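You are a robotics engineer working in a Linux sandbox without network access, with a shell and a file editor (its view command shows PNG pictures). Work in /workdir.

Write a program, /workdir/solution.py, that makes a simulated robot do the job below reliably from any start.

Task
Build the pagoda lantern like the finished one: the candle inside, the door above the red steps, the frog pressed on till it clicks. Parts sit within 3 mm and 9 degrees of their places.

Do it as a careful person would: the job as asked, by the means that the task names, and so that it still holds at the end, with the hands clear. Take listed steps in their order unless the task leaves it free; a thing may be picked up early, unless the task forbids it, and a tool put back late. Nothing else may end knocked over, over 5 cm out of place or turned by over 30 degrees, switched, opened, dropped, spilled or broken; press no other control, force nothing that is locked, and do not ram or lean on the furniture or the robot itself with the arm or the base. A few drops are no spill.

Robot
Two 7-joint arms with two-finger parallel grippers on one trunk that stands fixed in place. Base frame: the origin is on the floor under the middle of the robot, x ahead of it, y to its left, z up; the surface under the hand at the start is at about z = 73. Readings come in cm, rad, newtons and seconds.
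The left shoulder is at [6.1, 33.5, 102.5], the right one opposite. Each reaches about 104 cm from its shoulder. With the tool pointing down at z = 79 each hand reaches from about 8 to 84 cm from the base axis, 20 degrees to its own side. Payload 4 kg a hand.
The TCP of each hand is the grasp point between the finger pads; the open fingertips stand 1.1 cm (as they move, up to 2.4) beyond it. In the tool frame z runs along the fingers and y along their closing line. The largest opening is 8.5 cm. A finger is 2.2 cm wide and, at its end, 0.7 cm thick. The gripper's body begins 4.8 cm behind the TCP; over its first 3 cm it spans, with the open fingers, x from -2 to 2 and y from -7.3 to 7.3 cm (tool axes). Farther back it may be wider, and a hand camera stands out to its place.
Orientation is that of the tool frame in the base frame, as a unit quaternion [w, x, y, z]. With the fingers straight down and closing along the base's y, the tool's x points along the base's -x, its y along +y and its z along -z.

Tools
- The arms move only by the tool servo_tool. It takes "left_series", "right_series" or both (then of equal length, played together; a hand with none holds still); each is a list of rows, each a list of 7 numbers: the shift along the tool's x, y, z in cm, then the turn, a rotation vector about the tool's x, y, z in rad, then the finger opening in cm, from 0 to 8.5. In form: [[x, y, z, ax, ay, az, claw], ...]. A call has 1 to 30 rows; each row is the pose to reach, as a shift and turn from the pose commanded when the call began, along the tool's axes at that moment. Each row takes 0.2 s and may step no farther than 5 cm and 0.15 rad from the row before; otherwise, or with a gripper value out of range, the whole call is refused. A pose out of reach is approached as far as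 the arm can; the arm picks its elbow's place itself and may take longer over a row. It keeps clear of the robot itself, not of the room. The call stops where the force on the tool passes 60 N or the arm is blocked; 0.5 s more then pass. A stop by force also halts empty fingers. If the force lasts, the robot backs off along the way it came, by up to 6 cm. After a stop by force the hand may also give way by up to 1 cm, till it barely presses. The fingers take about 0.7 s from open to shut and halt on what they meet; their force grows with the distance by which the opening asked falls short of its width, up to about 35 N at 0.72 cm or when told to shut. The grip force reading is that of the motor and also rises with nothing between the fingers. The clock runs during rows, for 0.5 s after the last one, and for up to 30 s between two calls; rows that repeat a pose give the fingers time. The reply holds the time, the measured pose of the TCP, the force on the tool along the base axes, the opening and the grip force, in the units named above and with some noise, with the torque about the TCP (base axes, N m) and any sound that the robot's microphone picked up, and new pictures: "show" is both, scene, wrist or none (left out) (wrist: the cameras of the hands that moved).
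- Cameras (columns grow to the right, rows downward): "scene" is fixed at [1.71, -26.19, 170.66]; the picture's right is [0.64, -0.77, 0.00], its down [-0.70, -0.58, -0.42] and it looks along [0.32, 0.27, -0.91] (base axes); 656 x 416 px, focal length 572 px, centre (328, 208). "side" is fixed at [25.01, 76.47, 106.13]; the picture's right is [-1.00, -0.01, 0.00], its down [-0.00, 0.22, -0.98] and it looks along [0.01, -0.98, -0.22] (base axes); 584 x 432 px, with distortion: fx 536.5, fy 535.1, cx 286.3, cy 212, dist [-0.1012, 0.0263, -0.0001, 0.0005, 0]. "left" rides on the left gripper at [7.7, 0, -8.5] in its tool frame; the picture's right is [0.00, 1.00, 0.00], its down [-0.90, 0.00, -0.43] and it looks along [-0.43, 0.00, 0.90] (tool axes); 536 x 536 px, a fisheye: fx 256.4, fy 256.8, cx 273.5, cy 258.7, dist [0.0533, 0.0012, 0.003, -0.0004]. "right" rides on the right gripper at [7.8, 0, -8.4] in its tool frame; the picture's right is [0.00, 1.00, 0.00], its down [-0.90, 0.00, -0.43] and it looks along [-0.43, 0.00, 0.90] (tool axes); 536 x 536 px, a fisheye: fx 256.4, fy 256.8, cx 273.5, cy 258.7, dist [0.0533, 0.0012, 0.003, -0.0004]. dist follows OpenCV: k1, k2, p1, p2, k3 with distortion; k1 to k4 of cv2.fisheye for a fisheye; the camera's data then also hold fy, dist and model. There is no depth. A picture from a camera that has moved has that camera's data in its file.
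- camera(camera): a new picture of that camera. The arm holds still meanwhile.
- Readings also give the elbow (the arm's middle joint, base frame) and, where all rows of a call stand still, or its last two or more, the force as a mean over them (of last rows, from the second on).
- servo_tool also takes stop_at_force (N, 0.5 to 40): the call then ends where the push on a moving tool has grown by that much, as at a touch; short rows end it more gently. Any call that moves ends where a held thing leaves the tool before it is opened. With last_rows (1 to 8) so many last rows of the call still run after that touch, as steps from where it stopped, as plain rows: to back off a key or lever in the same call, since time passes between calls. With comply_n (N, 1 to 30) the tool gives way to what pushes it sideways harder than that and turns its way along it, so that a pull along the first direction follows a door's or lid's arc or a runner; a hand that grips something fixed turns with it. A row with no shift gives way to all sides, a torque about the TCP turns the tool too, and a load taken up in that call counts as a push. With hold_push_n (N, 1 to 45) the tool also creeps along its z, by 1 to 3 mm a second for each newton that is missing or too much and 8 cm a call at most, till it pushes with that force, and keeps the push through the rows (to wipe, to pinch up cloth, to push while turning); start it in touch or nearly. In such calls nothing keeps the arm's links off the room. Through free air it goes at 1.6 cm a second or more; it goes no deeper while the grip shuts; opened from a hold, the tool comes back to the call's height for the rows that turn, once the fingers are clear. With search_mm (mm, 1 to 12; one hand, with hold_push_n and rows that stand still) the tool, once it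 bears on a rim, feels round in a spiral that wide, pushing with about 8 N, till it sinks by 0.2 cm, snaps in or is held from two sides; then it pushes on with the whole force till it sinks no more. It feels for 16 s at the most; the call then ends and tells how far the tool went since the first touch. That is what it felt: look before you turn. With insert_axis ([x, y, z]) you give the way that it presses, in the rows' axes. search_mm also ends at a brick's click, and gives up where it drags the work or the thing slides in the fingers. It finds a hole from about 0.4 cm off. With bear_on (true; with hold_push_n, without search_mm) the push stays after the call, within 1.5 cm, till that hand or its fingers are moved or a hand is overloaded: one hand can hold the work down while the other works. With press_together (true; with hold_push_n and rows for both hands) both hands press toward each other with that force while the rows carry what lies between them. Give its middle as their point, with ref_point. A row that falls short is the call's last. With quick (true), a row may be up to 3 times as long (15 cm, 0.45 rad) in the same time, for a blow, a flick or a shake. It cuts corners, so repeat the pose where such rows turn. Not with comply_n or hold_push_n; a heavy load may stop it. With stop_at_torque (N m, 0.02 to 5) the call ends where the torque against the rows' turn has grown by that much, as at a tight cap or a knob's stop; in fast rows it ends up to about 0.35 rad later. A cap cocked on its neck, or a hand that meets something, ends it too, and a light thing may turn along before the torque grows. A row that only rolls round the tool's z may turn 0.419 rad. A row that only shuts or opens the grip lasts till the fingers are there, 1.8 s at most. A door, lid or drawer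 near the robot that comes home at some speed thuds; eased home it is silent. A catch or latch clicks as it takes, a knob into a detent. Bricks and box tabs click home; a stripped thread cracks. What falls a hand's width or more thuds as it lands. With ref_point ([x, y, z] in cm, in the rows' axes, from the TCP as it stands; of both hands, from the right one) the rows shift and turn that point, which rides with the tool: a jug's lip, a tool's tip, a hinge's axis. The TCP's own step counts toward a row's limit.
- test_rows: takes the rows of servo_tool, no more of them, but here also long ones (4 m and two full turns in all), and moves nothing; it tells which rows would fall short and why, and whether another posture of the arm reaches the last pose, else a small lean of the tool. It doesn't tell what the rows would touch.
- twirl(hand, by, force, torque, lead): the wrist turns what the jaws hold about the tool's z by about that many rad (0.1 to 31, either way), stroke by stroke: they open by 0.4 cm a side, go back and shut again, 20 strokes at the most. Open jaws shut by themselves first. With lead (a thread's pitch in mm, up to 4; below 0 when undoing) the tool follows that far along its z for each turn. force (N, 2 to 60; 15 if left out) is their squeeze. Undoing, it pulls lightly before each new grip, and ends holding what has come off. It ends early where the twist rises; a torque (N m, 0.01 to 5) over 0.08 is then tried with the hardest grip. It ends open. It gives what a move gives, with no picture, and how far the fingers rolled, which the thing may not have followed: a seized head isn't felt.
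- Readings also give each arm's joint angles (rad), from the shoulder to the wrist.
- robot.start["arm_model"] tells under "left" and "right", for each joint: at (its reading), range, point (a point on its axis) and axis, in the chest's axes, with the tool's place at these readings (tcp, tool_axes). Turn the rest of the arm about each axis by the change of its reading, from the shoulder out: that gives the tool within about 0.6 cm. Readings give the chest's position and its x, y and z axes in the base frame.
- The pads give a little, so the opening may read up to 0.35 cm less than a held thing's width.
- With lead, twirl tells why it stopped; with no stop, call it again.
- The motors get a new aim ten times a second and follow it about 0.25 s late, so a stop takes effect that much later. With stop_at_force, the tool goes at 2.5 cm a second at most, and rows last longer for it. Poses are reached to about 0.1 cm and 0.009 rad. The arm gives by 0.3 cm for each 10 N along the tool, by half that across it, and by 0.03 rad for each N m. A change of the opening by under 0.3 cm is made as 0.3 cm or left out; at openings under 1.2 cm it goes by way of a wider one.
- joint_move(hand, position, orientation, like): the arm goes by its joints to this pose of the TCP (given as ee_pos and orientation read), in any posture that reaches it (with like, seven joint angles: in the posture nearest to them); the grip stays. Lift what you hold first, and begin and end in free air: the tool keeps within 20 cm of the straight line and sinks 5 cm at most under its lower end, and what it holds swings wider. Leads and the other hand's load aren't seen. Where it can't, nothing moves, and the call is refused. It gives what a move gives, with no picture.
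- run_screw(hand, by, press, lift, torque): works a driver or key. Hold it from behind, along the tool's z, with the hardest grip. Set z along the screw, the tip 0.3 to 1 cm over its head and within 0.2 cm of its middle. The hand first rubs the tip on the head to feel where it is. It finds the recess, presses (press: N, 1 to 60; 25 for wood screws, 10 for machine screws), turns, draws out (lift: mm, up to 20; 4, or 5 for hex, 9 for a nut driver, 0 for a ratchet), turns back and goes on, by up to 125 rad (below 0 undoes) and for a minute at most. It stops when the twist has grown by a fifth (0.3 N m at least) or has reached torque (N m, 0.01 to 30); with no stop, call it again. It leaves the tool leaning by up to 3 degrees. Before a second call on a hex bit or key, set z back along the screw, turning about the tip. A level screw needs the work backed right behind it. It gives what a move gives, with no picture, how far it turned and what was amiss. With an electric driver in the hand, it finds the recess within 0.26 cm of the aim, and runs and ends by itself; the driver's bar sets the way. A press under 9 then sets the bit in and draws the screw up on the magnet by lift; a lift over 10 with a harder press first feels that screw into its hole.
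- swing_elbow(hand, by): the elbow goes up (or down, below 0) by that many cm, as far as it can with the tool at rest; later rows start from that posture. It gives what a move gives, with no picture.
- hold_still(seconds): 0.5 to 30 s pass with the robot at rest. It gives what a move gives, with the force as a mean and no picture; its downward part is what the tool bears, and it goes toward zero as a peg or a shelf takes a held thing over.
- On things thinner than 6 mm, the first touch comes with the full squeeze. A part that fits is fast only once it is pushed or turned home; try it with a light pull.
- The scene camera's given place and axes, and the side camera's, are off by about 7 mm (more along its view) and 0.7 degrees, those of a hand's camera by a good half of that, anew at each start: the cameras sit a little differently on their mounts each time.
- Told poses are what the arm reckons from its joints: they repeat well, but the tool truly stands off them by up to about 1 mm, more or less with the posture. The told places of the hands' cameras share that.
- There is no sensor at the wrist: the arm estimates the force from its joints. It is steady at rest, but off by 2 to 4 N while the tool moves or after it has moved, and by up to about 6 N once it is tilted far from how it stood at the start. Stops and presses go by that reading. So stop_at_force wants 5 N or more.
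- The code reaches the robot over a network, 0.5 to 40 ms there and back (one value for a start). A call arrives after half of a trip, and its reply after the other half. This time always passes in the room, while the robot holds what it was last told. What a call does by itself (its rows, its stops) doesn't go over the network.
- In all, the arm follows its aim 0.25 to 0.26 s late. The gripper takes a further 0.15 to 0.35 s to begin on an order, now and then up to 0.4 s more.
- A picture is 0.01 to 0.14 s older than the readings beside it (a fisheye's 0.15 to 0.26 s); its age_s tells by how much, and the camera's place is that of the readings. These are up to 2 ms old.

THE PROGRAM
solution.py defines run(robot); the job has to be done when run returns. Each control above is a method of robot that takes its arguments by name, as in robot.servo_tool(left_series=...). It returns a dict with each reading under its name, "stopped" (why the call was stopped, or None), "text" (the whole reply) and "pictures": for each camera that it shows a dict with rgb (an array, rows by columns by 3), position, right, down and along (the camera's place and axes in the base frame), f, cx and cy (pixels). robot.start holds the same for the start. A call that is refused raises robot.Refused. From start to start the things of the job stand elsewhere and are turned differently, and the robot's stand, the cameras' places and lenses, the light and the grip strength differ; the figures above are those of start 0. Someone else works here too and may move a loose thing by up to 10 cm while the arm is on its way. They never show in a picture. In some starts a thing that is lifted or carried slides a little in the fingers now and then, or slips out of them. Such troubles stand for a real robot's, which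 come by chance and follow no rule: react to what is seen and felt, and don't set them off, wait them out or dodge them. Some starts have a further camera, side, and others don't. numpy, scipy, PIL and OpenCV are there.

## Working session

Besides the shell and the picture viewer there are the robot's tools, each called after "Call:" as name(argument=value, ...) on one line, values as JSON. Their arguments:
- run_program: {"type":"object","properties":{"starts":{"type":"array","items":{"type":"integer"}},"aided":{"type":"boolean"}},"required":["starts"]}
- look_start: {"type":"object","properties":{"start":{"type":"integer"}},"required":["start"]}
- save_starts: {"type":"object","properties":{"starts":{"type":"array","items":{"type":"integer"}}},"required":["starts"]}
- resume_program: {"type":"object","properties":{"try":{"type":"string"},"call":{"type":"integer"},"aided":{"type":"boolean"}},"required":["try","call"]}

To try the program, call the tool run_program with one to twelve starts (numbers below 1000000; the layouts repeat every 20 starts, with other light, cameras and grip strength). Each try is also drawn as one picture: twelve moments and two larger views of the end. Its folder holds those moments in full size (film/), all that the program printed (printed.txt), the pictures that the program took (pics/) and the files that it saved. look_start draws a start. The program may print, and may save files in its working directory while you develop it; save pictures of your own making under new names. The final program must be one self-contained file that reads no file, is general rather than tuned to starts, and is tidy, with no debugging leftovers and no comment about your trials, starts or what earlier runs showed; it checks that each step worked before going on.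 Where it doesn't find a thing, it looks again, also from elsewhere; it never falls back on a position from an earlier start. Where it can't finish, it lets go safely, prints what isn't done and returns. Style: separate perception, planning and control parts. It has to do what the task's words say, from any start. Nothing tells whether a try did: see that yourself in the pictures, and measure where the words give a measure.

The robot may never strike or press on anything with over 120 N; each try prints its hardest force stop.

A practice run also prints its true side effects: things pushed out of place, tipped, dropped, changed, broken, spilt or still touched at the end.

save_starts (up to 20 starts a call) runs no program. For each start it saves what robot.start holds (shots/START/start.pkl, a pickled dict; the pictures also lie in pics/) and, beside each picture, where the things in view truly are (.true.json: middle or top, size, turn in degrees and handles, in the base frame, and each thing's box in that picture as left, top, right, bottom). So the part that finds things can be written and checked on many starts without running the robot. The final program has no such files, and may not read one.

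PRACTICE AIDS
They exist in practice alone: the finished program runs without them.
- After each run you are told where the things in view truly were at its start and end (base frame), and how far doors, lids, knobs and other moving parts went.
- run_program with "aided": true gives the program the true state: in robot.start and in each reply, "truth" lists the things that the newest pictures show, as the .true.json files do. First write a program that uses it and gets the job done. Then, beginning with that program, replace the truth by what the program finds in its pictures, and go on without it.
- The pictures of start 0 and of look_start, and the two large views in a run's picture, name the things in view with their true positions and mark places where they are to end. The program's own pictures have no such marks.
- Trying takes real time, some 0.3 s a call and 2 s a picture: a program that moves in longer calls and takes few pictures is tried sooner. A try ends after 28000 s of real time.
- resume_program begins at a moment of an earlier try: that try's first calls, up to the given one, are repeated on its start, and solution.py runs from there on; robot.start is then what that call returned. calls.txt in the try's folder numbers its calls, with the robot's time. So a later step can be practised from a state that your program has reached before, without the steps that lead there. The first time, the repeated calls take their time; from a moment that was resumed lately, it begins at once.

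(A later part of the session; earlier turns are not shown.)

```bash
cd /workdir && cat src/d_world.py
```

```text
# ---------------------------------------------------------------------------------- perception: the scene

ON_TABLE = np.array([1, 1, 0, 0, 0, 0.2])
CONVINCING = 0.35           # the agreement from which a part counts as seen


class Scene:
    """What is known of the table and the things on it. The tower is the plinth and what is built on it."""

    def __init__(self):
        self.table = self.sample = self.tower = None
        self.built = 1
        self.loose = {}
        self.clutter = np.zeros((0, 3))

    def things(self, without=None):
        """Shapes and poses of all known things but one loose part."""
        fixed = [(lantern(len(KINDS)), self.sample), (lantern(self.built), self.tower)]
        loose = [(kind.shape, place) for kind, place in self.loose.items() if kind is not without]
        return [(shape, place) for shape, place in fixed if place is not None] + loose

    def missing(self):
        return [PLINTH] * (self.tower is None) + [kind for kind in KINDS[self.built:] if kind not in self.loose]

    def seat_of(self, kind):
        return self.tower @ pose(UP * kind.level)

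    def survey(self, views):
        """Finds everything anew in pictures that together cover the table."""
        self.table = find_table(views) or self.table
        if self.table is None:
            return
        evidence = Evidence(views, self.table)
        self.sample = self._find_stack(evidence, len(KINDS), self.sample)
        for count in range(self.built, 0, -1):
            if (tower := self._find_stack(evidence, count, self.tower)) is not None:
                self.built = count
                break
        self.tower, self.loose = tower, {}
        self.find_loose(evidence)
        self._find_clutter(evidence)

    def _find_stack(self, evidence, count, before):
        """Finds a stack of so many parts, where it stood before or anywhere."""
        shape, top = lantern(count), KINDS[count - 1]
        for near in ([] if before is None else [before[:3, 3]]) + [None]:
            place, _ = fit(shape, evidence.search(shape, np.eye(4), QUARTER, near, 5)[1], evidence, ON_TABLE, (4, 3))
            place = face_steps(place, evidence)
            if min(evidence.agreement(shape, place)[0], evidence.agreement(top.shape, shifted(place, UP * top.level))[0]) > CONVINCING:
                evidence.claim(shape, place)
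                return place
        return None

    def find_loose(self, evidence):
        """Looks for the missing parts in what is unexplained, the large ones first."""
        for kind in sorted(set(self.missing()) - {PLINTH}, key=lambda each: -each.shape.radius):
            score, place = evidence.search(kind.shape, np.eye(4), kind.outline_turn)
            place, _ = fit(kind.shape, place, evidence, ON_TABLE * [1, 1, 1, 1, 1, not kind.round], (4, 3))
            agreed, seen = evidence.agreement(kind.shape, place)
            if agreed > CONVINCING and seen > 0.25:
                self.loose[kind] = place
                evidence.claim(kind.shape, place)

    def _find_clutter(self, evidence):
        """Marks where the table is covered by something else, such as a tray or a cloth."""
        places = grid(*(np.arange(low + 1, high - 1, 0.5) for low, high in zip(self.table.low, self.table.high)), TABLE)
        covered = bare = 0
        for view, free in zip(evidence.views, evidence.free):
            pixels = view.project(places)
            wood = view.sample(cv2.blur(view.chances[[WOOD, DARK]].sum(0), (3, 3)), pixels) > 0.3
            seen = view.sample(free.astype(np.float32), pixels) > 0.9
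            covered, bare = covered + (seen & ~wood), bare + (seen & wood)
        self.clutter = places[ndimage.binary_opening((covered > 0) & (bare == 0), iterations=1)]

    def refine(self, kind, views):
        """Brings a loose part's pose up to date from near by. False where it isn't there any more."""
        evidence = Evidence(views, self.table, self.things(without=kind))
        _, place = evidence.climb(kind.shape, self.loose[kind], 0.4, 0 if kind.round else 0.15)
        place, _ = fit(kind.shape, place, evidence, ON_TABLE * [1, 1, 1, 1, 1, not kind.round])
        agreed, seen = evidence.agreement(kind.shape, place)
        if agreed < CONVINCING or seen < 0.4:
            return False
        self.loose[kind] = place
        return True

    def refine_tower(self, view, in_front=()):
        """Brings the tower's pose up to date from near by. False where it isn't there any more."""
        shape = lantern(self.built)
        others = [thing for thing in self.things() if thing[0] is not shape]
        evidence = Evidence([view], self.table, [*others, *in_front])
        place, _ = fit(shape, self.tower, evidence, np.array([0.4, 0.4, 0.1, 0, 0, 0.03]))
        if evidence.agreement(shape, place)[0] < CONVINCING:
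            return False
        self.tower = upright([*place[:2, 3], TABLE], yaw_of(place))
        return True

    def face(self, kind, views):
        """Turns the pose of the chamber or the frog to where these near views show its front. False where they don't."""
        evidence = Evidence(views, self.table, self.things(without=kind))
        if kind is FROG:
            self.loose[kind] = face_frog(self.loose[kind], evidence)
            return len(views) > 1
        self.loose[kind], margin = face_door(self.loose[kind], evidence)
        return margin > 0.6

    def top_sits(self, view):
        """Whether a near view shows the tower's topmost part in its seat."""
        if not self.refine_tower(view):
            return False
        kind, evidence = KINDS[self.built - 1], Evidence([view], self.table)
        seat = self.seat_of(kind)
        place, _ = fit(kind.shape, seat, evidence, np.array([0.2, 0.2, 0.2, 0.03, 0.03, 0 if kind.round else 0.03]))
        self.off, self.agreed = np.linalg.inv(seat) @ place, evidence.agreement(kind.shape, place)[0]
        return self.agreed > CONVINCING

    def has_changed(self, view):
        """Whether a view plainly shows the place of a known thing without it."""
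        things = self.things()
        for shape, place in things:
            if place is not self.sample and np.linalg.norm(place[:3, 3] - view.eye) < 45:
                others = [thing for thing in things if thing[1] is not place]
                agreed, seen = Evidence([view], self.table, others).agreement(shape, place)
                if seen > 0.7 and agreed < -0.2:
                    return True
        return False


class Hold:
    """Where a part sits in the fingers: its pose in the tool frame, kept up to date by the hand's camera.

    Parts with a rich pattern are followed by that, the others by their edges.
    """

    def __init__(self, kind, place, view, table):
        """Begins with a view of the part in the shut fingers, while it still stands at about that place."""
        self.kind, self.table = kind, table
        square = 0 if kind.round else wrap(stance_of(view.tool)[3] - yaw_of(place), QUARTER)
        slack = np.array([0.15, 0.15, 0, 0, 0, 0 if kind.round else 0.01])
        place, _ = fit(kind.shape, place @ upright((0, 0, 0), square), Evidence([view], table), slack, (5, 4, 3))
        self.first = self.pose = self.seen = np.linalg.inv(view.tool) @ place
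        if kind in (COLUMN, FLOOR, FROG):
            self.marks, self.pattern = self._marks(view, place)
            self.locate = self._follow_pattern
        else:
            self.locate = self._follow_edges
        self.first_seen = self.seen = np.linalg.inv(view.tool) @ self.locate(view)[0]

    def _marks(self, view, place):
        """Points of the part's visible surface, in its own frame, and the pattern on them."""
        inside = view.cover([apply(place, points) for _, points in self.kind.shape.pieces], 0) & view.clear
        pixels = view.pixels()[::2, ::2][ndimage.binary_erosion(inside, iterations=5)[::2, ::2]]
        eye, rays = apply(np.linalg.inv(place), view.eye), view.local_rays(pixels) @ view.axes.T @ place[:3, :3]
        lengths = self.kind.shape.cast(eye, rays)[0]
        met = np.isfinite(lengths)
        return eye + rays[met] * lengths[met, None], view.sample(view.pattern, pixels[None, met])[0]

    def _follow_pattern(self, view):
        posed = partial(swayed, view.tool @ self.first, upright(view.tool[:3, 3], stance_of(view.tool)[3]))

        def misfit(change):
            pattern = view.sample(view.pattern, view.project(apply(posed(change), self.marks))[None])[0]
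            return unit(pattern.ravel()) - unit(self.pattern.ravel())

        turns = np.arange(-0.24, 0.25, 0.08) if self.kind.round else (0,)
        tries = [np.array([x, 0, z, 0, 0, yaw]) for x in np.arange(-0.3, 0.31, 0.1) for z in np.arange(-1.3, 0.81, 0.1) for yaw in turns]
        change = min(tries, key=lambda each: np.linalg.norm(misfit(each)))
        slack = np.array([0.15, 0.03, 0.5, 0.003, 0.03, 0.1 if self.kind.round else 0.005])
        for _ in range(10):
            slopes = np.column_stack([(misfit(change + step) - misfit(change - step)) / (2 * step.sum())
                                      for step in np.diag([0.02] * 3 + [0.01] * 3)])
            change -= np.linalg.solve(500 * slopes.T @ slopes + np.diag(slack ** -2), 500 * slopes.T @ misfit(change) + change / slack ** 2)
        return posed(change), 1 - misfit(change) @ misfit(change) / 2

    def _follow_edges(self, view):
        shape, evidence, expected = self.kind.shape, Evidence([view], self.table), view.tool @ self.seen
        pivot, slack = upright(view.tool[:3, 3], stance_of(view.tool)[3]), np.array([0.12, 0.03, 0.5, 0.003, 0.03, 0.005])
        fits = [fit(shape, shifted(expected, UP * slide), evidence, slack, (6, 4, 3), expected, pivot) for slide in (0, -0.35, -0.7, 0.35)]
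        place = max(fits, key=lambda entry: entry[1] * (1.15 if entry is fits[0] else 1))[0]
        return place, evidence.agreement(shape, place)[0]

    def update(self, view):
        """Takes in how the part has slid since it was gripped. False where it isn't to be made out."""
        place, self.likeness = self.locate(view)
        if self.likeness > CONVINCING:
            self.seen = np.linalg.inv(view.tool) @ place
            self.pose = self.seen @ np.linalg.inv(self.first_seen) @ self.first
        return self.likeness > CONVINCING

    def stance_for(self, place):
        """The stance that brings the part to a place."""
        stance = stance_of(place @ np.linalg.inv(self.pose))
        stance[:3] += place[:3, 3] - (tool_pose(stance) @ self.pose)[:3, 3]
        return stance
```

```bash
cd /workdir && cat src/e_plan.py
```

```text
# ---------------------------------------------------------------------------------- planning
# A stance is a pose of the tool with its closing line level: x, y, z, yaw and pitch. At yaw 0 the
# camera is on the robot's side of the hand; a pitch below 0 points the fingers away from the camera.

HIGH = TABLE + 37           # the hand clears a finished lantern at this height
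LOOK = 6.0                  # the hand looks at a part from this far above the grip
ARRIVE = 4.0                # a part comes in this far above its seat


def tool_pose(stance):
    return pose(stance[:3], turn(UP * stance[3]) @ np.diag([-1.0, 1, -1]) @ turn([0, stance[4], 0]))


def stance_of(tool, near_yaw=0.0):
    yaw = np.arctan2(-tool[0, 1], tool[1, 1])
    return np.array([*tool[:3, 3], near_yaw + wrap(yaw - near_yaw), np.arctan2(tool[2, 0], -tool[2, 2])])


def raised(stance, by):
    return stance + [0, 0, by, 0, 0]


def resample(stances, step, swing):
    """The same path in even steps of at most that length and angle."""
    stances = np.asarray(stances, float)
    moves = np.diff(stances, axis=0)
    effort = np.maximum(np.linalg.norm(moves[:, :3], axis=1) / step, np.linalg.norm(moves[:, 3:], axis=1) / swing)
    along = np.r_[0, np.cumsum(effort + 1e-9)]
    marks = np.linspace(0, along[-1], int(np.ceil(along[-1])) + 1)
    return np.column_stack([np.interp(marks, along, column) for column in stances.T])


class Kinematics:
    """Foresees the joint angles of one arm, which follows a path with the least joint motion."""
    MARGINS = np.array([0.15, 0.15, 0.15, 0.15, 0.15, 0.1, 0.25])
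    POSTURES = np.array([[-0.15, 0.53, -0.8, 1.34, 0.37, 1.42, 0], [0.25, 0.4, 0, 1.5, 0, 1.3, 0], [0.6, 0.5, 0.8, 1.45, -0.4, 1.4, 0]])

    def __init__(self, model, chest):
        self.reference, self.limits = np.array(model['at']), np.array(model['range'])
        self.points, self.axes = apply(chest, np.array(model['point'])), unit(np.array(model['axis']) @ chest[:3, :3].T)
        self.tool = chest @ pose(model['tcp'], Rotation.from_matrix(np.array(model['tool_axes']).T).as_matrix())
        self.shoulder, self.wrist = self.points[1], apply(np.linalg.inv(self.tool), self.points[5])

    def forward(self, joints):
        """The tool's pose, and each joint's place and axis."""
        motion, points, axes = np.eye(4), [], []
        for point, axis, angle in zip(self.points, self.axes, joints - self.reference):
            points.append(apply(motion, point))
            axes.append(motion[:3, :3] @ axis)
            rotation = cv2.Rodrigues(axis * angle)[0]
            motion = motion @ pose(point - rotation @ point, rotation)
        return motion @ self.tool, np.array(points), np.array(axes)

    def solve(self, joints, target, rounds):
        for _ in range(rounds):
            tool, points, axes = self.forward(joints)
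            gap = np.r_[(target - tool)[:3, 3] / 100, turn_vector(target @ np.linalg.inv(tool))]
            jacobian = np.vstack([np.cross(axes, tool[:3, 3] - points).T / 100, axes.T])
            step = jacobian.T @ np.linalg.solve(jacobian @ jacobian.T + 1e-4 * np.eye(6), gap)
            joints = joints + step / max(1, np.abs(step).max() / 0.5)
        return joints

    def bearing(self, position):
        return np.arctan2(position[1] - self.shoulder[1], position[0] - self.shoulder[0])

    def reaches(self, stance):
        return 28 < np.linalg.norm(apply(tool_pose(stance), self.wrist) - self.shoulder) < 71.5

    def postures(self, stance):
        """Joint angles for a stance with the elbow out, up and in."""
        for seed in self.POSTURES:
            yaw = stance_of(self.forward(seed)[0])[3]
            joints = self.solve(seed, tool_pose([*stance[:3], yaw, stance[4]]), 8)
            joints[6] = wrap(joints[6] + np.sign(self.forward(joints)[2][6, 2]) * (stance[3] - yaw))
            yield self.solve(joints, tool_pose(stance), 4)

    def trace(self, joints, stances):
        """The joint angles at the path's end; None where it nears a limit or brings the elbow low."""
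        low = np.minimum(self.limits[:, 0] + self.MARGINS, joints - 0.02)
        high = np.maximum(self.limits[:, 1] - self.MARGINS, joints + 0.02)
        for stance in resample(stances, 4, 0.25)[1:]:
            before, joints = joints, self.solve(joints, tool_pose(stance), 2)
            tool, points, _ = self.forward(joints)
            if (np.any((joints < low) | (joints > high)) or np.abs(joints - before).max() > 0.6 or joints[5] < 0.15
                    or np.linalg.norm(tool[:3, 3] - stance[:3]) > 0.5 or points[3, 2] < TABLE + 36):
                return None
        return joints


@cache
def hand_points(opening):
    """Points all over the gripper, its camera and the wrist, in the tool frame."""
    tip, gap = fingertip(opening), opening / 2
    parts = [box((-2, 2), (-4.3, 4.3), (-4.8, -10)), box((-5.3, -3), (-2, 2), (-8.2, -12.5)),
             box((3, 10.1), (-1.3, 1.3), (-8.3, -11.8)), box((0, 8.1), (-4.6, 4.6), (-13.8, -16.5)),
             block(-16, -10, 3.9, 3.9), block(-36, -16, 4.8, 4.8)]
    links = [np.vstack([box((-1.5, 1.5), (side * gap, side * (gap + 3.3)), (tip - 4.1,)),
                        box((-2, 2), (0, side * (5.4 + 0.3 * gap)), (-6.5, -9.5))]) for side in (-1, 1)]
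    fingers = [np.vstack([box((-1.1, 1.1), (side * gap, side * (gap + 0.75)), (tip,)),
                          box((-1.3, 1.3), (side * gap, side * (gap + 1.5)), (tip - 3.9,))]) for side in (-1, 1)]
    return np.vstack([outer_points(Shape([(DARK, points) for points in group], spacing))
                      for group, spacing in ((parts, 4.0), (links, 2.0), (fingers, 1.2))])


def outer_points(shape, step=1.2):
    """A thin cloud of points on a shape's edges and faces."""
    along = np.concatenate([np.linspace(*edge, 2 + int(np.linalg.norm(edge[1] - edge[0]) / step)) for edge in shape.edges])
    points = np.vstack([shape.corners, along, shape.skin[0]])
    return points[np.unique(np.round(points / (0.55 * max(shape.spacing, step))), axis=0, return_index=True)[1]]


@cache
def part_points(kind):
    return outer_points(kind.shape)


class Ground:
    """A height map of the table, the things on it and the wall, grown by a margin."""
    CELL, CORNER, SIZE = 0.25, np.array([0.0, -80.0]), (440, 640)

    def __init__(self, scene, without, margin):
        self.heights = np.full(self.SIZE, TABLE, np.float32)
        self.heights[self.cells(scene.clutter)] = TABLE + 3
        for shape, place in scene.things(without):
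            for _, points in shape.pieces:
                points, mask = apply(place, points), np.zeros(self.SIZE, np.uint8)
                cv2.fillConvexPoly(mask, cv2.convexHull(np.column_stack(self.cells(points)[::-1]).astype(np.int32)), 1)
                if place is scene.sample:
                    mask = cv2.dilate(mask, np.ones((5, 5)))
                self.heights[mask > 0] = np.maximum(self.heights[mask > 0], points[:, 2].max())
        size = 2 * round(margin / self.CELL) + 1
        self.heights = cv2.dilate(self.heights, cv2.getStructuringElement(cv2.MORPH_ELLIPSE, (size, size)))
        self.heights[int((scene.table.high[0] - self.CORNER[0]) / self.CELL):] = np.inf

    def cells(self, points):
        index = np.rint((points[..., :2] - self.CORNER) / self.CELL).astype(int)
        return index[..., 0].clip(0, self.SIZE[0] - 1), index[..., 1].clip(0, self.SIZE[1] - 1)

    def lowest(self, body, stance):
        """How low the TCP may go at a stance before these points of the tool frame touch."""
        points = apply(tool_pose([*stance[:2], 0, *stance[3:]]), body)
        return (self.heights[self.cells(points)] - points[:, 2]).max()


def route(ground, body, start, goal, clearance, vias):
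    """A path from start to goal that stays low but clear: its legs up, across and down. None where there's none."""
    options = [[start, goal]] + [[start, [*via, 0, *start[3:]], [*via, 0, *goal[3:]], goal] for via in vias]
    best, least = None, np.inf
    for corners in options:
        path = resample(np.array(corners) * [1, 1, 0, 1, 1], 1.2, 0.12)
        if 8 * len(path) > least:
            continue
        needed = np.array([ground.lowest(body, stance) for stance in path]) + clearance
        needed[[0, -1]] = np.maximum(needed[[0, -1]], [start[2], goal[2]])
        steps = np.arange(len(path))
        path[:, 2] = (needed - 2.0 * np.maximum(np.abs(steps[:, None] - steps) - 1, 0)).max(1)
        cost = (path[:, 2] - TABLE + 2).sum()
        if cost < least and path[:, 2].max() < HIGH + 5:
            best, least = [np.array([start, path[0]]), path, np.array([path[-1], goal])], cost
    return best


@dataclass
class Trip:
    """The way of an empty hand to a stance; posture and home are set where the arm has to re-form first."""
    legs: list
    joints: np.ndarray
    posture: np.ndarray = None
    home: np.ndarray = None


def overhead(start, goal):
    """The legs of a way that passes high over everything."""
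    over = [raised(stance, max(HIGH - stance[2], 0)) for stance in (start, goal)]
    return [np.array([start, over[0]]), np.array(over), np.array([over[1], goal])]


def trips(arm, goal, find_legs=overhead):
    """The trips to a stance that the arm's joints allow, first those that begin in its present posture."""
    start = arm.stance()
    direct = start[3] + wrap(goal[3] - start[3])
    starts = [(None, start, yaw) for yaw in (direct, direct - 2 * np.pi * np.sign(direct - start[3]))]
    yaw = goal[3] + arm.model.bearing(arm.home) - arm.model.bearing(goal)
    homes = [np.array([*arm.home, yaw + extra, 0]) for extra in (-0.8 * arm.side, 0.8 * arm.side)]
    postures = ((joints, home, goal[3]) for home in homes for joints in arm.model.postures(home) if abs(joints[6]) < 2.8)
    for posture, begin, yaw in itertools.chain(starts, postures):
        legs = find_legs(begin, np.array([*goal[:3], yaw, goal[4]]))
        joints = legs and arm.model.trace(arm.joints() if posture is None else posture, np.vstack(legs))
        if joints is not None:
            yield Trip(legs, joints, posture, begin)


@dataclass
class Transfer:
    """How a part is taken and where it goes."""
    arm: 'Arm'
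    trip: Trip
    grasp: np.ndarray       # the tool's pose in the part's frame
    opening: float
    target: np.ndarray      # the part's pose at the end
    sweep: float            # the yaw through which the hand turns with it


def grasp_pose(kind, side, pitch, height):
    """The tool's pose in a part's frame, with the lowest corner of the shut fingertips at that height."""
    depth = 0.3 if kind in (LARGE_ROOF, SMALL_ROOF) else 0.7
    middle = tool_pose([0, 0, height + depth * np.cos(pitch) + 1.1 * abs(np.sin(pitch)), side, pitch])
    return middle @ pose(UP * (depth - fingertip(kind.width)))


class Planner:
    """Finds collision-free ways for the hands in the scene as it is known now."""

    def __init__(self, scene, moving=None):
        self.scene, self.kind = scene, moving
        self.near, self.around = Ground(scene, moving, 0.25), Ground(scene, moving, 1.0)
        self.everything = Ground(scene, None, 1.0)

    def vias(self, start, goal):
        low, high = self.scene.table.low, self.scene.table.high
        middle = (start[:2] + goal[:2]) / 2
        spots = [middle + offset for offset in ((0, 0), (-8, 0), (-16, 0), (0, -10), (0, 10))]
        spots += [end[:2] + offset for end in (start, goal) for offset in ((-12, 0), (-8, -12), (-8, 12))]
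        return np.clip(spots, low + 8, high - 12)

    def trips(self, arm, goal):
        """Ways for an empty hand to a stance near the table, the simplest first."""
        body = hand_points(8.5)
        clearance = np.clip(goal[2] - self.everything.lowest(body, goal), 4, 7.5)
        return trips(arm, goal, lambda begin, end: route(self.everything, body, begin, end, clearance, self.vias(begin, end)))

    def allows(self, arm, stance):
        return arm.model.reaches(stance) and self.everything.lowest(hand_points(8.5), stance) < stance[2] - 1.5

    def visit(self, arm, goal):
        """A way to a stance from which to look; None where there's none."""
        return next(self.trips(arm, goal), None) if self.allows(arm, goal) else None

    def calibration_stances(self, arm):
        """Stances round one open spot of the table, from which the arm's camera sees it from all sides."""
        table, wanted = self.scene.table, np.array([42, 12 * arm.side, TABLE])
        spots = grid(*(np.arange(low + 10, high - 14, 3) for low, high in zip(table.low, table.high)), TABLE).reshape(-1, 3)
        ways = np.array([(0, 26, 0), (0, 13, 0.35), (0, 15, -0.35), (1, 13, 0), (2, 13, 0), (1, 19, 0)])
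        for spot in sorted(spots, key=lambda each: np.linalg.norm(each - wanted)):
            stances = [np.array([*(spot + UP * height), quarters * QUARTER * arm.side, pitch]) for quarters, height, pitch in ways]
            if all(self.allows(arm, stance) for stance in stances):
                return stances
        return []

    def lookouts(self, arm, place, height, pitch):
        """Stances over a thing that look at it across each of its corners, the most convenient first."""
        stances = [np.array([*place[:2, 3], place[2, 3] + height + extra, yaw_of(place) + (k + 0.5) * QUARTER, pitch * share])
                   for extra, share in ((0, 1), (3, 0.5)) for k in range(4)]
        easiest = arm.model.bearing(place[:3, 3]) + 0.4 * arm.side
        return sorted(stances, key=lambda stance: stance[2] + abs(wrap(stance[3] - easiest)))

    def carry(self, hold, start, goal):
        """The legs of a way for the hand with the moving part in it."""
        body = np.vstack([hand_points(self.kind.width), apply(hold, part_points(self.kind))])
        return route(self.around, body, start, goal, 1.8, self.vias(start, goal))

    def opening_for(self, stance):
        """The widest opening with which the fingers fit round the part at this stance; None where none does."""
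        for spare in (1.8, 1.3, 0.9):
            opening = round(self.kind.width + spare, 2)
            if self.near.lowest(hand_points(opening), stance) < stance[2] - 0.1:
                return opening
        return None

    def grasps(self):
        """Clear grasps of the moving part: cost, the tool's pose in its frame, the stance and the opening."""
        kind, place = self.kind, self.scene.loose[self.kind]
        steepest = 25 if kind in (LARGE_ROOF, SMALL_ROOF, FROG) else 40
        for side in np.arange(12 if kind.round else 4) * (np.pi / 6 if kind.round else QUARTER):
            for pitch in np.radians([0, -8, 8, -16, 16, -24, 24, -32, 32, -40]):
                grasp = grasp_pose(kind, side, pitch, kind.grip)
                stance = stance_of(place @ grasp)
                if abs(pitch) <= np.radians(steepest) and (opening := self.opening_for(stance)):
                    yield 12 * abs(pitch) + 3 * max(pitch, 0) + 3 * (kind.width + 1.8 - opening), grasp, stance, opening

    def transfer(self, arms, targets, arrive, shunned):
        """The best way to bring the moving part to one of the targets, given as (cost, pose); None where there's none.

        arms holds (cost, arm); shunned lists the (arm, stance) of grasps that have failed.
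        """
        options, released = [], hand_points(round(self.kind.width + 1.2, 2))
        for grasp_cost, grasp, stance, opening in self.grasps():
            takers = [(cost, arm) for cost, arm in arms if arm.model.reaches(stance) and arm.model.reaches(raised(stance, LOOK))]
            for target_cost, target in targets if takers else ():
                drop = stance_of(target @ grasp, stance[3])
                if self.near.lowest(released, drop) > drop[2] + 1.2:
                    continue
                for arm_cost, arm in takers:
                    if arm.model.reaches(drop) and arm.model.reaches(raised(drop, LOOK)):
                        failed = sum(arm is other and abs(wrap(stance[3] - tried[3])) < 0.4 for other, tried in shunned)
                        cost = grasp_cost + target_cost + arm_cost + 4 * failed + 0.3 * abs(wrap(stance[3] - arm.model.bearing(stance) - 0.6 * arm.side))
                        sweep = drop[3] - stance[3]
                        for each in (sweep, sweep - 2 * np.pi * np.sign(sweep)):
                            options.append((cost + 1.2 * abs(each), arm, grasp, stance, opening, target, each))
        for _, arm, grasp, stance, opening, target, sweep in sorted(options, key=lambda option: option[0])[:60]:
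            drop = stance_of(target @ grasp, stance[3] + sweep)
            legs = self.carry(np.linalg.inv(grasp), stance, raised(drop, arrive))
            for trip in self.trips(arm, raised(stance, LOOK)) if legs else ():
                if arm.model.trace(trip.joints, np.vstack([raised(stance, LOOK), *legs, drop, raised(drop, LOOK)])) is not None:
                    return Transfer(arm, trip, grasp, opening, target, sweep)
        return None

    def seats(self):
        """The poses in which the moving part may sit on the tower."""
        step = self.kind.symmetry or np.pi / 6
        return [(0, self.scene.seat_of(self.kind) @ upright((0, 0, 0), yaw)) for yaw in np.arange(0, 2 * np.pi - 0.01, step)]

    def free_spots(self, near):
        """Places on the table with room for the moving part and the hand round it, as (cost, position)."""
        room = ndimage.distance_transform_edt(self.near.heights <= TABLE) * Ground.CELL
        table = self.scene.table
        spots = grid(*(np.arange(low + 7, high - 9, 1.5) for low, high in zip(table.low, table.high)), TABLE).reshape(-1, 3)
        spare = room[self.near.cells(spots)] - np.linalg.norm(self.kind.shape.corners[:, :2], axis=1).max()
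        costs = 0.12 * np.linalg.norm(spots[:, :2] - near[:2], axis=1) - np.minimum(spare, 5)
        costs += 0.5 * np.maximum(0, 18 - np.linalg.norm(spots - self.scene.sample[:3, 3], axis=1))
        costs[spare < 1] = np.inf
        chosen = []
        while len(chosen) < 5 and np.isfinite(costs.min()):
            chosen.append((costs.min(), spots[costs.argmin()]))
            costs[np.linalg.norm(spots - chosen[-1][1], axis=1) < 7] = np.inf
        return chosen
```

```bash
cd /workdir && cat src/f_control.py src/g_task.py
```

```text
# ---------------------------------------------------------------------------------- control

class Setback(Exception):
    """A step didn't go as planned."""


class Arm:
    """One arm with its gripper and its camera. Both arms keep the same readings up to date."""

    def __init__(self, robot, name, readings):
        self.robot, self.name, self.readings = robot, name, readings
        self.side = 1 if name == 'left' else -1
        self.model = Kinematics(readings['arm_model'][name], pose(readings['chest position'], np.array(readings['chest axes']).T))
        self.home, self.parking = np.array([36, 26 * self.side, HIGH]), np.array([30, 50 * self.side, HIGH])
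        self.aim, self.opening = self.tool(), 8.5       # what the arm was last told
        self.mounts, self.mount_error, self.calibrated = [], np.zeros(6), False
        self.sounds = ''

    def read(self, name):
        return np.array(self.readings[f'{self.name}_{name}'], float)

    def tool(self):
        return pose(self.read('ee_pos'), Rotation.from_quat(np.roll(self.read('orientation'), -1)).as_matrix())

    def stance(self, near_yaw=0.0):
        return stance_of(self.tool(), near_yaw)

    def joints(self):
        return self.read('joint angles')

    def push(self):
        return self.read('ft_force')[2]

    def look(self):
        picture = self.robot.camera(camera=self.name)['pictures'][self.name]
        self.mounts.append(np.linalg.inv(self.tool()) @ camera_pose(picture))
        tool = camera_pose(picture) @ np.linalg.inv(squared(np.mean(self.mounts, axis=0)))
        return View(picture, self.mount_error, tool, float(np.clip(self.read('grip_width'), 0, 8.5)))

    def _call(self, control, aim, **arguments):
        """Runs one control that should end at the pose aim. True where it ended at the touch that was asked for."""
        try:
            reply = control(**arguments)
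        except self.robot.Refused as refusal:
            raise Setback(f'the {self.name} arm refused: {refusal}') from refusal
        self.readings.update(reply)
        self.sounds += str(reply.get('heard', ''))
        tool = self.tool()
        if reply['stopped']:
            self.aim = tool
        elif self.push() > 5:
            self.aim = aim
        else:
            self.aim = squared(0.65 * aim + 0.35 * tool) if np.linalg.norm((aim - tool)[:3, 3]) < 0.5 else tool
        if reply['stopped'] and 'as was asked' not in reply['stopped']:
            raise Setback(reply['stopped'])
        return bool(reply['stopped'])

    def grip(self, opening):
        """Drives the fingers to an opening and tells where they halted."""
        self.opening = float(np.clip(opening, 0, 8.5))
        self._call(self.robot.servo_tool, self.aim, **{f'{self.name}_series': [[0, 0, 0, 0, 0, 0, self.opening]]})
        return float(self.read('grip_width'))

    def follow(self, legs, step=3.5, touch=None):
        """Moves along legs of stances, so many cm a row. True where a touch of that force ended the move."""
        stances = []
        for leg in legs:
            if np.ptp(leg, axis=0).max() > 0.01:
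                stances += [*resample(leg, step, 0.13)[1:], leg[-1]]
        options = {} if touch is None else {'stop_at_force': touch}
        for first in range(0, len(stances), 20):
            moves = [np.linalg.inv(self.aim) @ tool_pose(stance) for stance in stances[first:first + 20]]
            rows = [[*move[:3, 3].tolist(), *turn_vector(move).tolist(), self.opening] for move in moves]
            if self._call(self.robot.servo_tool, self.aim @ moves[-1], **{f'{self.name}_series': rows}, **options):
                return True
        return False

    def move(self, goal, step=3.5, touch=None):
        """Moves straight to a stance near by. True where a touch ended the move."""
        return self.follow([np.array([stance_of(self.aim, goal[3]), goal])], step, touch)

    def settle(self, goal, touch=None):
        """Moves to a stance near by and corrects till it is there exactly."""
        for _ in range(3):
            if self.move(goal, 1.5, touch):
                raise Setback('the hand met something on its way')
            gap = self.stance(goal[3]) - goal
            if np.linalg.norm(gap[:3]) < 0.08 and np.linalg.norm(gap[3:]) < 0.015:
                return
        if np.linalg.norm(gap[:3]) > 0.3 or np.linalg.norm(gap[3:]) > 0.04:
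            raise Setback('the arm falls short of its aim')

    def press(self, force, give):
        """Bears down in small steps till something snaps, the force is reached or the hand sinks by more than give.

        Eases off again, and tells whether there was a snap.
        """
        start, self.sounds = self.stance(), ''
        for depth in np.arange(0.25, 6, 0.25):
            self.move(raised(start, -depth), 0.125)
            if 'snap' in self.sounds or self.push() > force or start[2] - self.stance()[2] > give:
                break
        self.move(self.stance(), 0.5)
        return 'snap' in self.sounds

    def rise(self, by):
        """Moves straight up, but no higher than needed to clear everything."""
        stance = self.stance()
        if stance[2] < HIGH - 1:
            self.move(raised(stance, min(by, HIGH - stance[2])))

    def withdraw(self, position):
        """Goes high over everything to a position, turning with the arm so as to spare the wrist."""
        start = self.stance()
        yaw = start[3] + self.model.bearing(position) - self.model.bearing(start)
        self.follow(overhead(start, np.array([*position, yaw, 0])))

    def park(self):
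        if np.linalg.norm(self.stance()[:3] - self.parking) > 5:
            self.withdraw(self.parking)

    def travel(self, trip):
        """Makes a trip with the empty hand."""
        if trip.posture is not None:
            self.withdraw(self.home + 8 * UP)
            above = tool_pose(raised(trip.home, 8))
            self._call(self.robot.joint_move, above, hand=self.name, position=above[:3, 3].tolist(), like=trip.posture.tolist(),
                       orientation=np.roll(Rotation.from_matrix(above[:3, :3]).as_quat(), 1).tolist())
            self.move(trip.home)
        self.follow(trip.legs)
        if np.linalg.norm(self.stance()[:3] - trip.legs[-1][-1][:3]) > 1.5:
            raise Setback('the arm falls short of its aim')
# ---------------------------------------------------------------------------------- the job

# Stances high over the table from which the right hand surveys it; the later rounds see behind things.
OUTLOOKS = [[(42, -24, 108, -0.26, -0.26), (42, -4, 108, -0.26, -0.26), (40, 16, 108, -0.26, -0.26)],
            [(50, 5, 108, -1.6, 0), (50, -28, 108, 0.8, 0)],
            [(30, -15, 108, 0, 0), (46, 24, 108, -0.8, 0)]]
NUDGES = 0.17 * np.array([(0, 0), (0, 0), (1, 0), (-1, 0), (0, 1), (0, -1), (1, 1), (-1, -1), (1, -1), (-1, 1)])
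FROG_BACK = np.array([0.0, 0.0, 3.1])
HOVER = 1.5                 # a part this far above its seat is just clear of the peg
SEATED = 0.33               # a part that stops less than this above its seat has gone over the peg


class Builder:
    """Carries out the job step by step, and checks each step."""

    def __init__(self, robot):
        readings = dict(robot.start)
        self.right, self.left = Arm(robot, 'right', readings), Arm(robot, 'left', readings)
        self.scene = Scene()
        self.holder = self.held = self.hold = None      # the arm that holds a part, its kind, its pose in the tool frame
        self.shunned = {kind: [] for kind in KINDS}
        self.clicked = False

    def done(self):
        return self.scene.built == len(KINDS) and self.clicked

    def build(self):
        setbacks, surveyed = 0, False
        while not self.done() and setbacks < 7:
            try:
                if not surveyed:
                    self.let_go()
                    self.survey()
                    surveyed = True
                elif self.scene.built < len(KINDS):
                    self.add(KINDS[self.scene.built])
                else:
                    self.press_frog()
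            except Setback as setback:
                print(f'Setback: {setback}')
                setbacks, surveyed = setbacks + 1, False

    # ------------------------------------------------------------------ looking

    def use(self, arm):
        """Gets the other arm out of the way and this one's camera calibrated."""
        (self.left if arm is self.right else self.right).park()
        if not arm.calibrated:
            self.calibrate(arm)

    def calibrate(self, arm, views=()):
        planner, views = Planner(self.scene), list(views)
        stances = planner.calibration_stances(arm)
        for stance in stances:
            if trip := planner.visit(arm, stance):
                arm.travel(trip)
                views.append(arm.look())
        error, matches = calibrate(views, stances[0]) if stances else (None, 0)
        if matches < 60:
            raise Setback(f'the {arm.name} camera sees too little to be calibrated')
        arm.mount_error, arm.calibrated = error, True

    def survey(self):
        """Finds everything anew, from more and more places as long as something is missing."""
        arm, views = self.right, []
        arm.rise(np.inf)
        self.left.park()
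        for stances in OUTLOOKS:
            for stance in stances:
                if trip := next(trips(arm, np.array(stance)), None):
                    arm.travel(trip)
                    views.append(arm.look())
            self.scene.survey(views)
            if self.scene.sample is not None and not arm.calibrated:
                self.calibrate(arm, views)
                views = [view.remounted(arm.mount_error) for view in views]
                self.scene.survey(views)
            if self.scene.sample is not None and not self.scene.missing():
                break
        if self.scene.sample is None or self.scene.tower is None:
            raise Setback('the plinth or the finished lantern is not to be seen')
        if self.scene.built == 1:
            self.inspect_plinth()

    def close_views(self, place, height, pitch):
        """Yields views of a thing from one side after another."""
        for arm in sorted((self.right, self.left), key=lambda each: each is self.left and place[1, 3] < 28):
            planner = Planner(self.scene)
            for stance in planner.lookouts(arm, place, height, pitch):
                if planner.allows(arm, stance):
                    self.use(arm)
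                    if trip := planner.visit(arm, stance):
                        arm.opening = 8.5
                        arm.travel(trip)
                        yield arm.look()

    def inspect_plinth(self):
        for view in itertools.islice(self.close_views(self.scene.tower, 15, 0), 1):
            if not self.scene.refine_tower(view):
                raise Setback('the plinth is no longer in its place')
            self.scene.tower = face_steps(self.scene.tower, Evidence([view], self.scene.table))

    def find_front(self, kind):
        """Looks closely which way the chamber's door or the frog faces."""
        views = []
        for view in self.close_views(self.scene.loose[kind], *((10.5, -0.4) if kind is CHAMBER else (8, 0))):
            views.append(view)
            if not self.scene.refine(kind, views):
                raise Setback(f'the {kind.name} is no longer in its place')
            if self.scene.face(kind, views):
                return
        raise Setback(f'the front of the {kind.name} is not to be made out')

    # ------------------------------------------------------------------ moving parts

    def add(self, kind):
        """Puts the next part on the tower."""
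        if kind not in self.scene.loose:
            raise Setback(f'the {kind.name} is not to be seen')
        if kind.symmetry > QUARTER:
            self.find_front(kind)
        transfer = self.approach(kind, lambda planner: planner.seats())
        if transfer is None:
            raise Setback(f'there is no way to bring the {kind.name} to the tower')
        self.pick(kind, transfer)
        self.carry(transfer.target, transfer.sweep)
        self.seat(transfer.target)
        if kind is FROG:
            self.clicked = transfer.arm.press(45, 0.45)
        self.release()
        self.scene.built += 1
        self.check_top(transfer.arm)

    def approach(self, kind, targets):
        """Plans a part's transfer and brings the open hand over it, where it checks the plan by a close look."""
        for _ in range(4):
            planner = Planner(self.scene, kind)
            arms = [(0, self.right), (4 if self.left.calibrated else 6, self.left)]
            transfer = planner.transfer(arms, targets(planner), ARRIVE, self.shunned[kind])
            if transfer is None:
                return None
            arm, before = transfer.arm, self.scene.loose[kind]
            stance = arm.stance()
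            self.use(arm)
            if not np.allclose(arm.stance(), stance, atol=0.2):
                continue
            arm.opening = transfer.opening
            arm.travel(transfer.trip)
            view = arm.look()
            if not self.scene.refine(kind, [view]) or self.scene.has_changed(view):
                raise Setback(f'things round the {kind.name} are no longer in their places')
            change = np.linalg.inv(before) @ self.scene.loose[kind]
            if np.linalg.norm(change[:3, 3]) < 0.6 and abs(yaw_of(change)) < 0.2:
                return transfer
        raise Setback(f'the {kind.name} keeps showing in other places')

    def pick(self, kind, transfer):
        arm, place = transfer.arm, self.scene.loose[kind]
        stance = stance_of(place @ transfer.grasp)
        self.shunned[kind].append((arm, stance))
        arm.settle(raised(stance, LOOK - 1))
        arm.settle(stance, touch=7)
        width = arm.grip(kind.width - 0.8)
        if abs(width - kind.width + 0.05) > 0.35:
            raise Setback(f'the fingers did not close on the {kind.name} as they should')
        view = arm.look()
        self.hold = Hold(kind, place, view, self.scene.table)
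        self.holder, self.held = arm, kind
        del self.scene.loose[kind]
        self.shunned[kind].pop()

    def carry(self, target, sweep):
        """Brings the held part to just above a target."""
        start = self.holder.stance()
        goal = raised(stance_of(target @ np.linalg.inv(self.hold.pose), start[3] + sweep), ARRIVE)
        legs = Planner(self.scene, self.held).carry(self.hold.pose, start, goal)
        if legs is None:
            raise Setback(f'there is no clear way for the {self.held.name}')
        self.holder.follow(legs, 2.5)

    def aim(self, target):
        """Looks at the held part and the tower. Returns the seat, turned like the target, and the stance that fills it."""
        view = self.holder.look()
        if not self.hold.update(view):
            raise Setback(f'the {self.held.name} has shifted too much in the fingers')
        if not self.scene.refine_tower(view, [(self.held.shape, view.tool @ self.hold.pose)]):
            raise Setback('the tower is no longer in its place')
        seat = self.scene.seat_of(self.held)
        seat = seat @ upright((0, 0, 0), self.held.nearest_turn(yaw_of(np.linalg.inv(seat) @ target)))
        return seat, self.hold.stance_for(seat)

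    def seat(self, target):
        """Lowers the held part over its peg; where it lands on top instead, looks again and feels round."""
        arm = self.holder
        seat, stance = self.aim(target)
        arm.settle(raised(stance, ARRIVE - 0.5))
        for nudge in NUDGES:
            arm.settle(raised(stance, HOVER), touch=7)
            seat, stance = self.aim(target)
            stance[:2] += turn(UP * yaw_of(seat))[:2, :2] @ nudge
            arm.settle(raised(stance, HOVER))
            for force in (5, 8):
                touched = arm.move(raised(stance, -0.8), 0.25, force)
                gap = (arm.tool() @ self.hold.pose)[2, 3] - seat[2, 3]
                if not touched:
                    raise Setback(f'the {self.held.name} met no seat')
                if gap < SEATED / 2:
                    break
            if gap < SEATED:
                return
            arm.move(raised(stance, HOVER), 1.0)
        raise Setback(f'the {self.held.name} does not go onto its seat')

    def set_down(self, place):
        """Lowers the held part onto the table at about that place and lets it go."""
        stance = self.hold.stance_for(place)
        self.holder.move(raised(stance, -1.5), 0.5, 6)
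        self.scene.loose[self.held] = shifted(place, (1 - UP) * (self.holder.tool() @ self.hold.pose - place)[:3, 3])
        self.release()

    def release(self):
        arm = self.holder
        arm.grip(self.held.width + 1.2)
        self.holder = self.held = self.hold = None
        arm.rise(LOOK + 1)

    def check_top(self, arm):
        kind = KINDS[self.scene.built - 1]
        if not self.scene.top_sits(arm.look()):
            raise Setback(f'the {kind.name} does not sit as it should')
        print(f'The {kind.name} is in place.')

    def press_frog(self):
        """Presses on the frog's back with the shut fingertips, where it didn't click while it was held."""
        planner, seat = Planner(self.scene), self.scene.seat_of(FROG)
        for arm in (self.right, self.left):
            for yaw in yaw_of(seat) + np.array([QUARTER, -QUARTER]):
                stance = np.array([*apply(seat, FROG_BACK) + UP * fingertip(0), yaw, 0])
                if trip := planner.visit(arm, raised(stance, LOOK)):
                    self.use(arm)
                    arm.opening = 8.5
                    arm.travel(trip)
                    if not self.scene.refine_tower(arm.look()):
                        raise Setback('the tower is no longer in its place')
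                    stance[:3] = apply(self.scene.seat_of(FROG), FROG_BACK) + UP * fingertip(0)
                    arm.grip(0)
                    arm.settle(raised(stance, 1.5))
                    self.clicked = arm.move(raised(stance, -1.2), 0.25, 6) and arm.press(50, 0.6)
                    arm.rise(LOOK)
                    if not self.clicked:
                        raise Setback('the frog has not clicked')
                    arm.grip(8.5)
                    return self.check_top(arm)
        raise Setback('no hand reaches the frog')

    def put_aside(self):
        """Sets the held part down on a free spot, allowing for its hanging lower in the fingers than is known."""
        arm, planner = self.holder, Planner(self.scene, self.held)
        arm.rise(3)
        start, place = arm.stance(), arm.tool() @ self.hold.pose
        hanging = np.linalg.inv(arm.tool()) @ shifted(place, -3 * UP)
        for _, spot in planner.free_spots(start):
            swing = arm.model.bearing(spot) - arm.model.bearing(start)
            target = upright(spot, yaw_of(place) + swing)
            goal = stance_of(target @ np.linalg.inv(self.hold.pose), start[3] + swing)
            legs = planner.carry(hanging, start, raised(goal, ARRIVE + 1))
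            if legs and planner.opening_for(goal) and arm.model.trace(arm.joints(), np.vstack([*legs, goal])) is not None:
                arm.follow(legs, 2.5)
                return self.set_down(target)
        self.set_down(upright([*place[:2, 3], TABLE], yaw_of(place)))

    def let_go(self):
        """Sets down what a hand holds, and lifts both hands clear of everything."""
        if self.holder and self.holder.read('grip_width') > self.held.width - 0.6:
            self.put_aside()
        self.holder = self.held = self.hold = None
        for arm in (self.right, self.left):
            if 0 < arm.opening < arm.read('grip_width') - 0.2:
                arm.grip(arm.read('grip_width') + 1.2)
            arm.rise(np.inf)
            arm.opening = 8.5


def run(robot):
    builder = Builder(robot)
    builder.build()
    builder.let_go()
    builder.right.park()
    builder.left.park()
    print('The lantern is finished.' if builder.done() else 'Not done')
```

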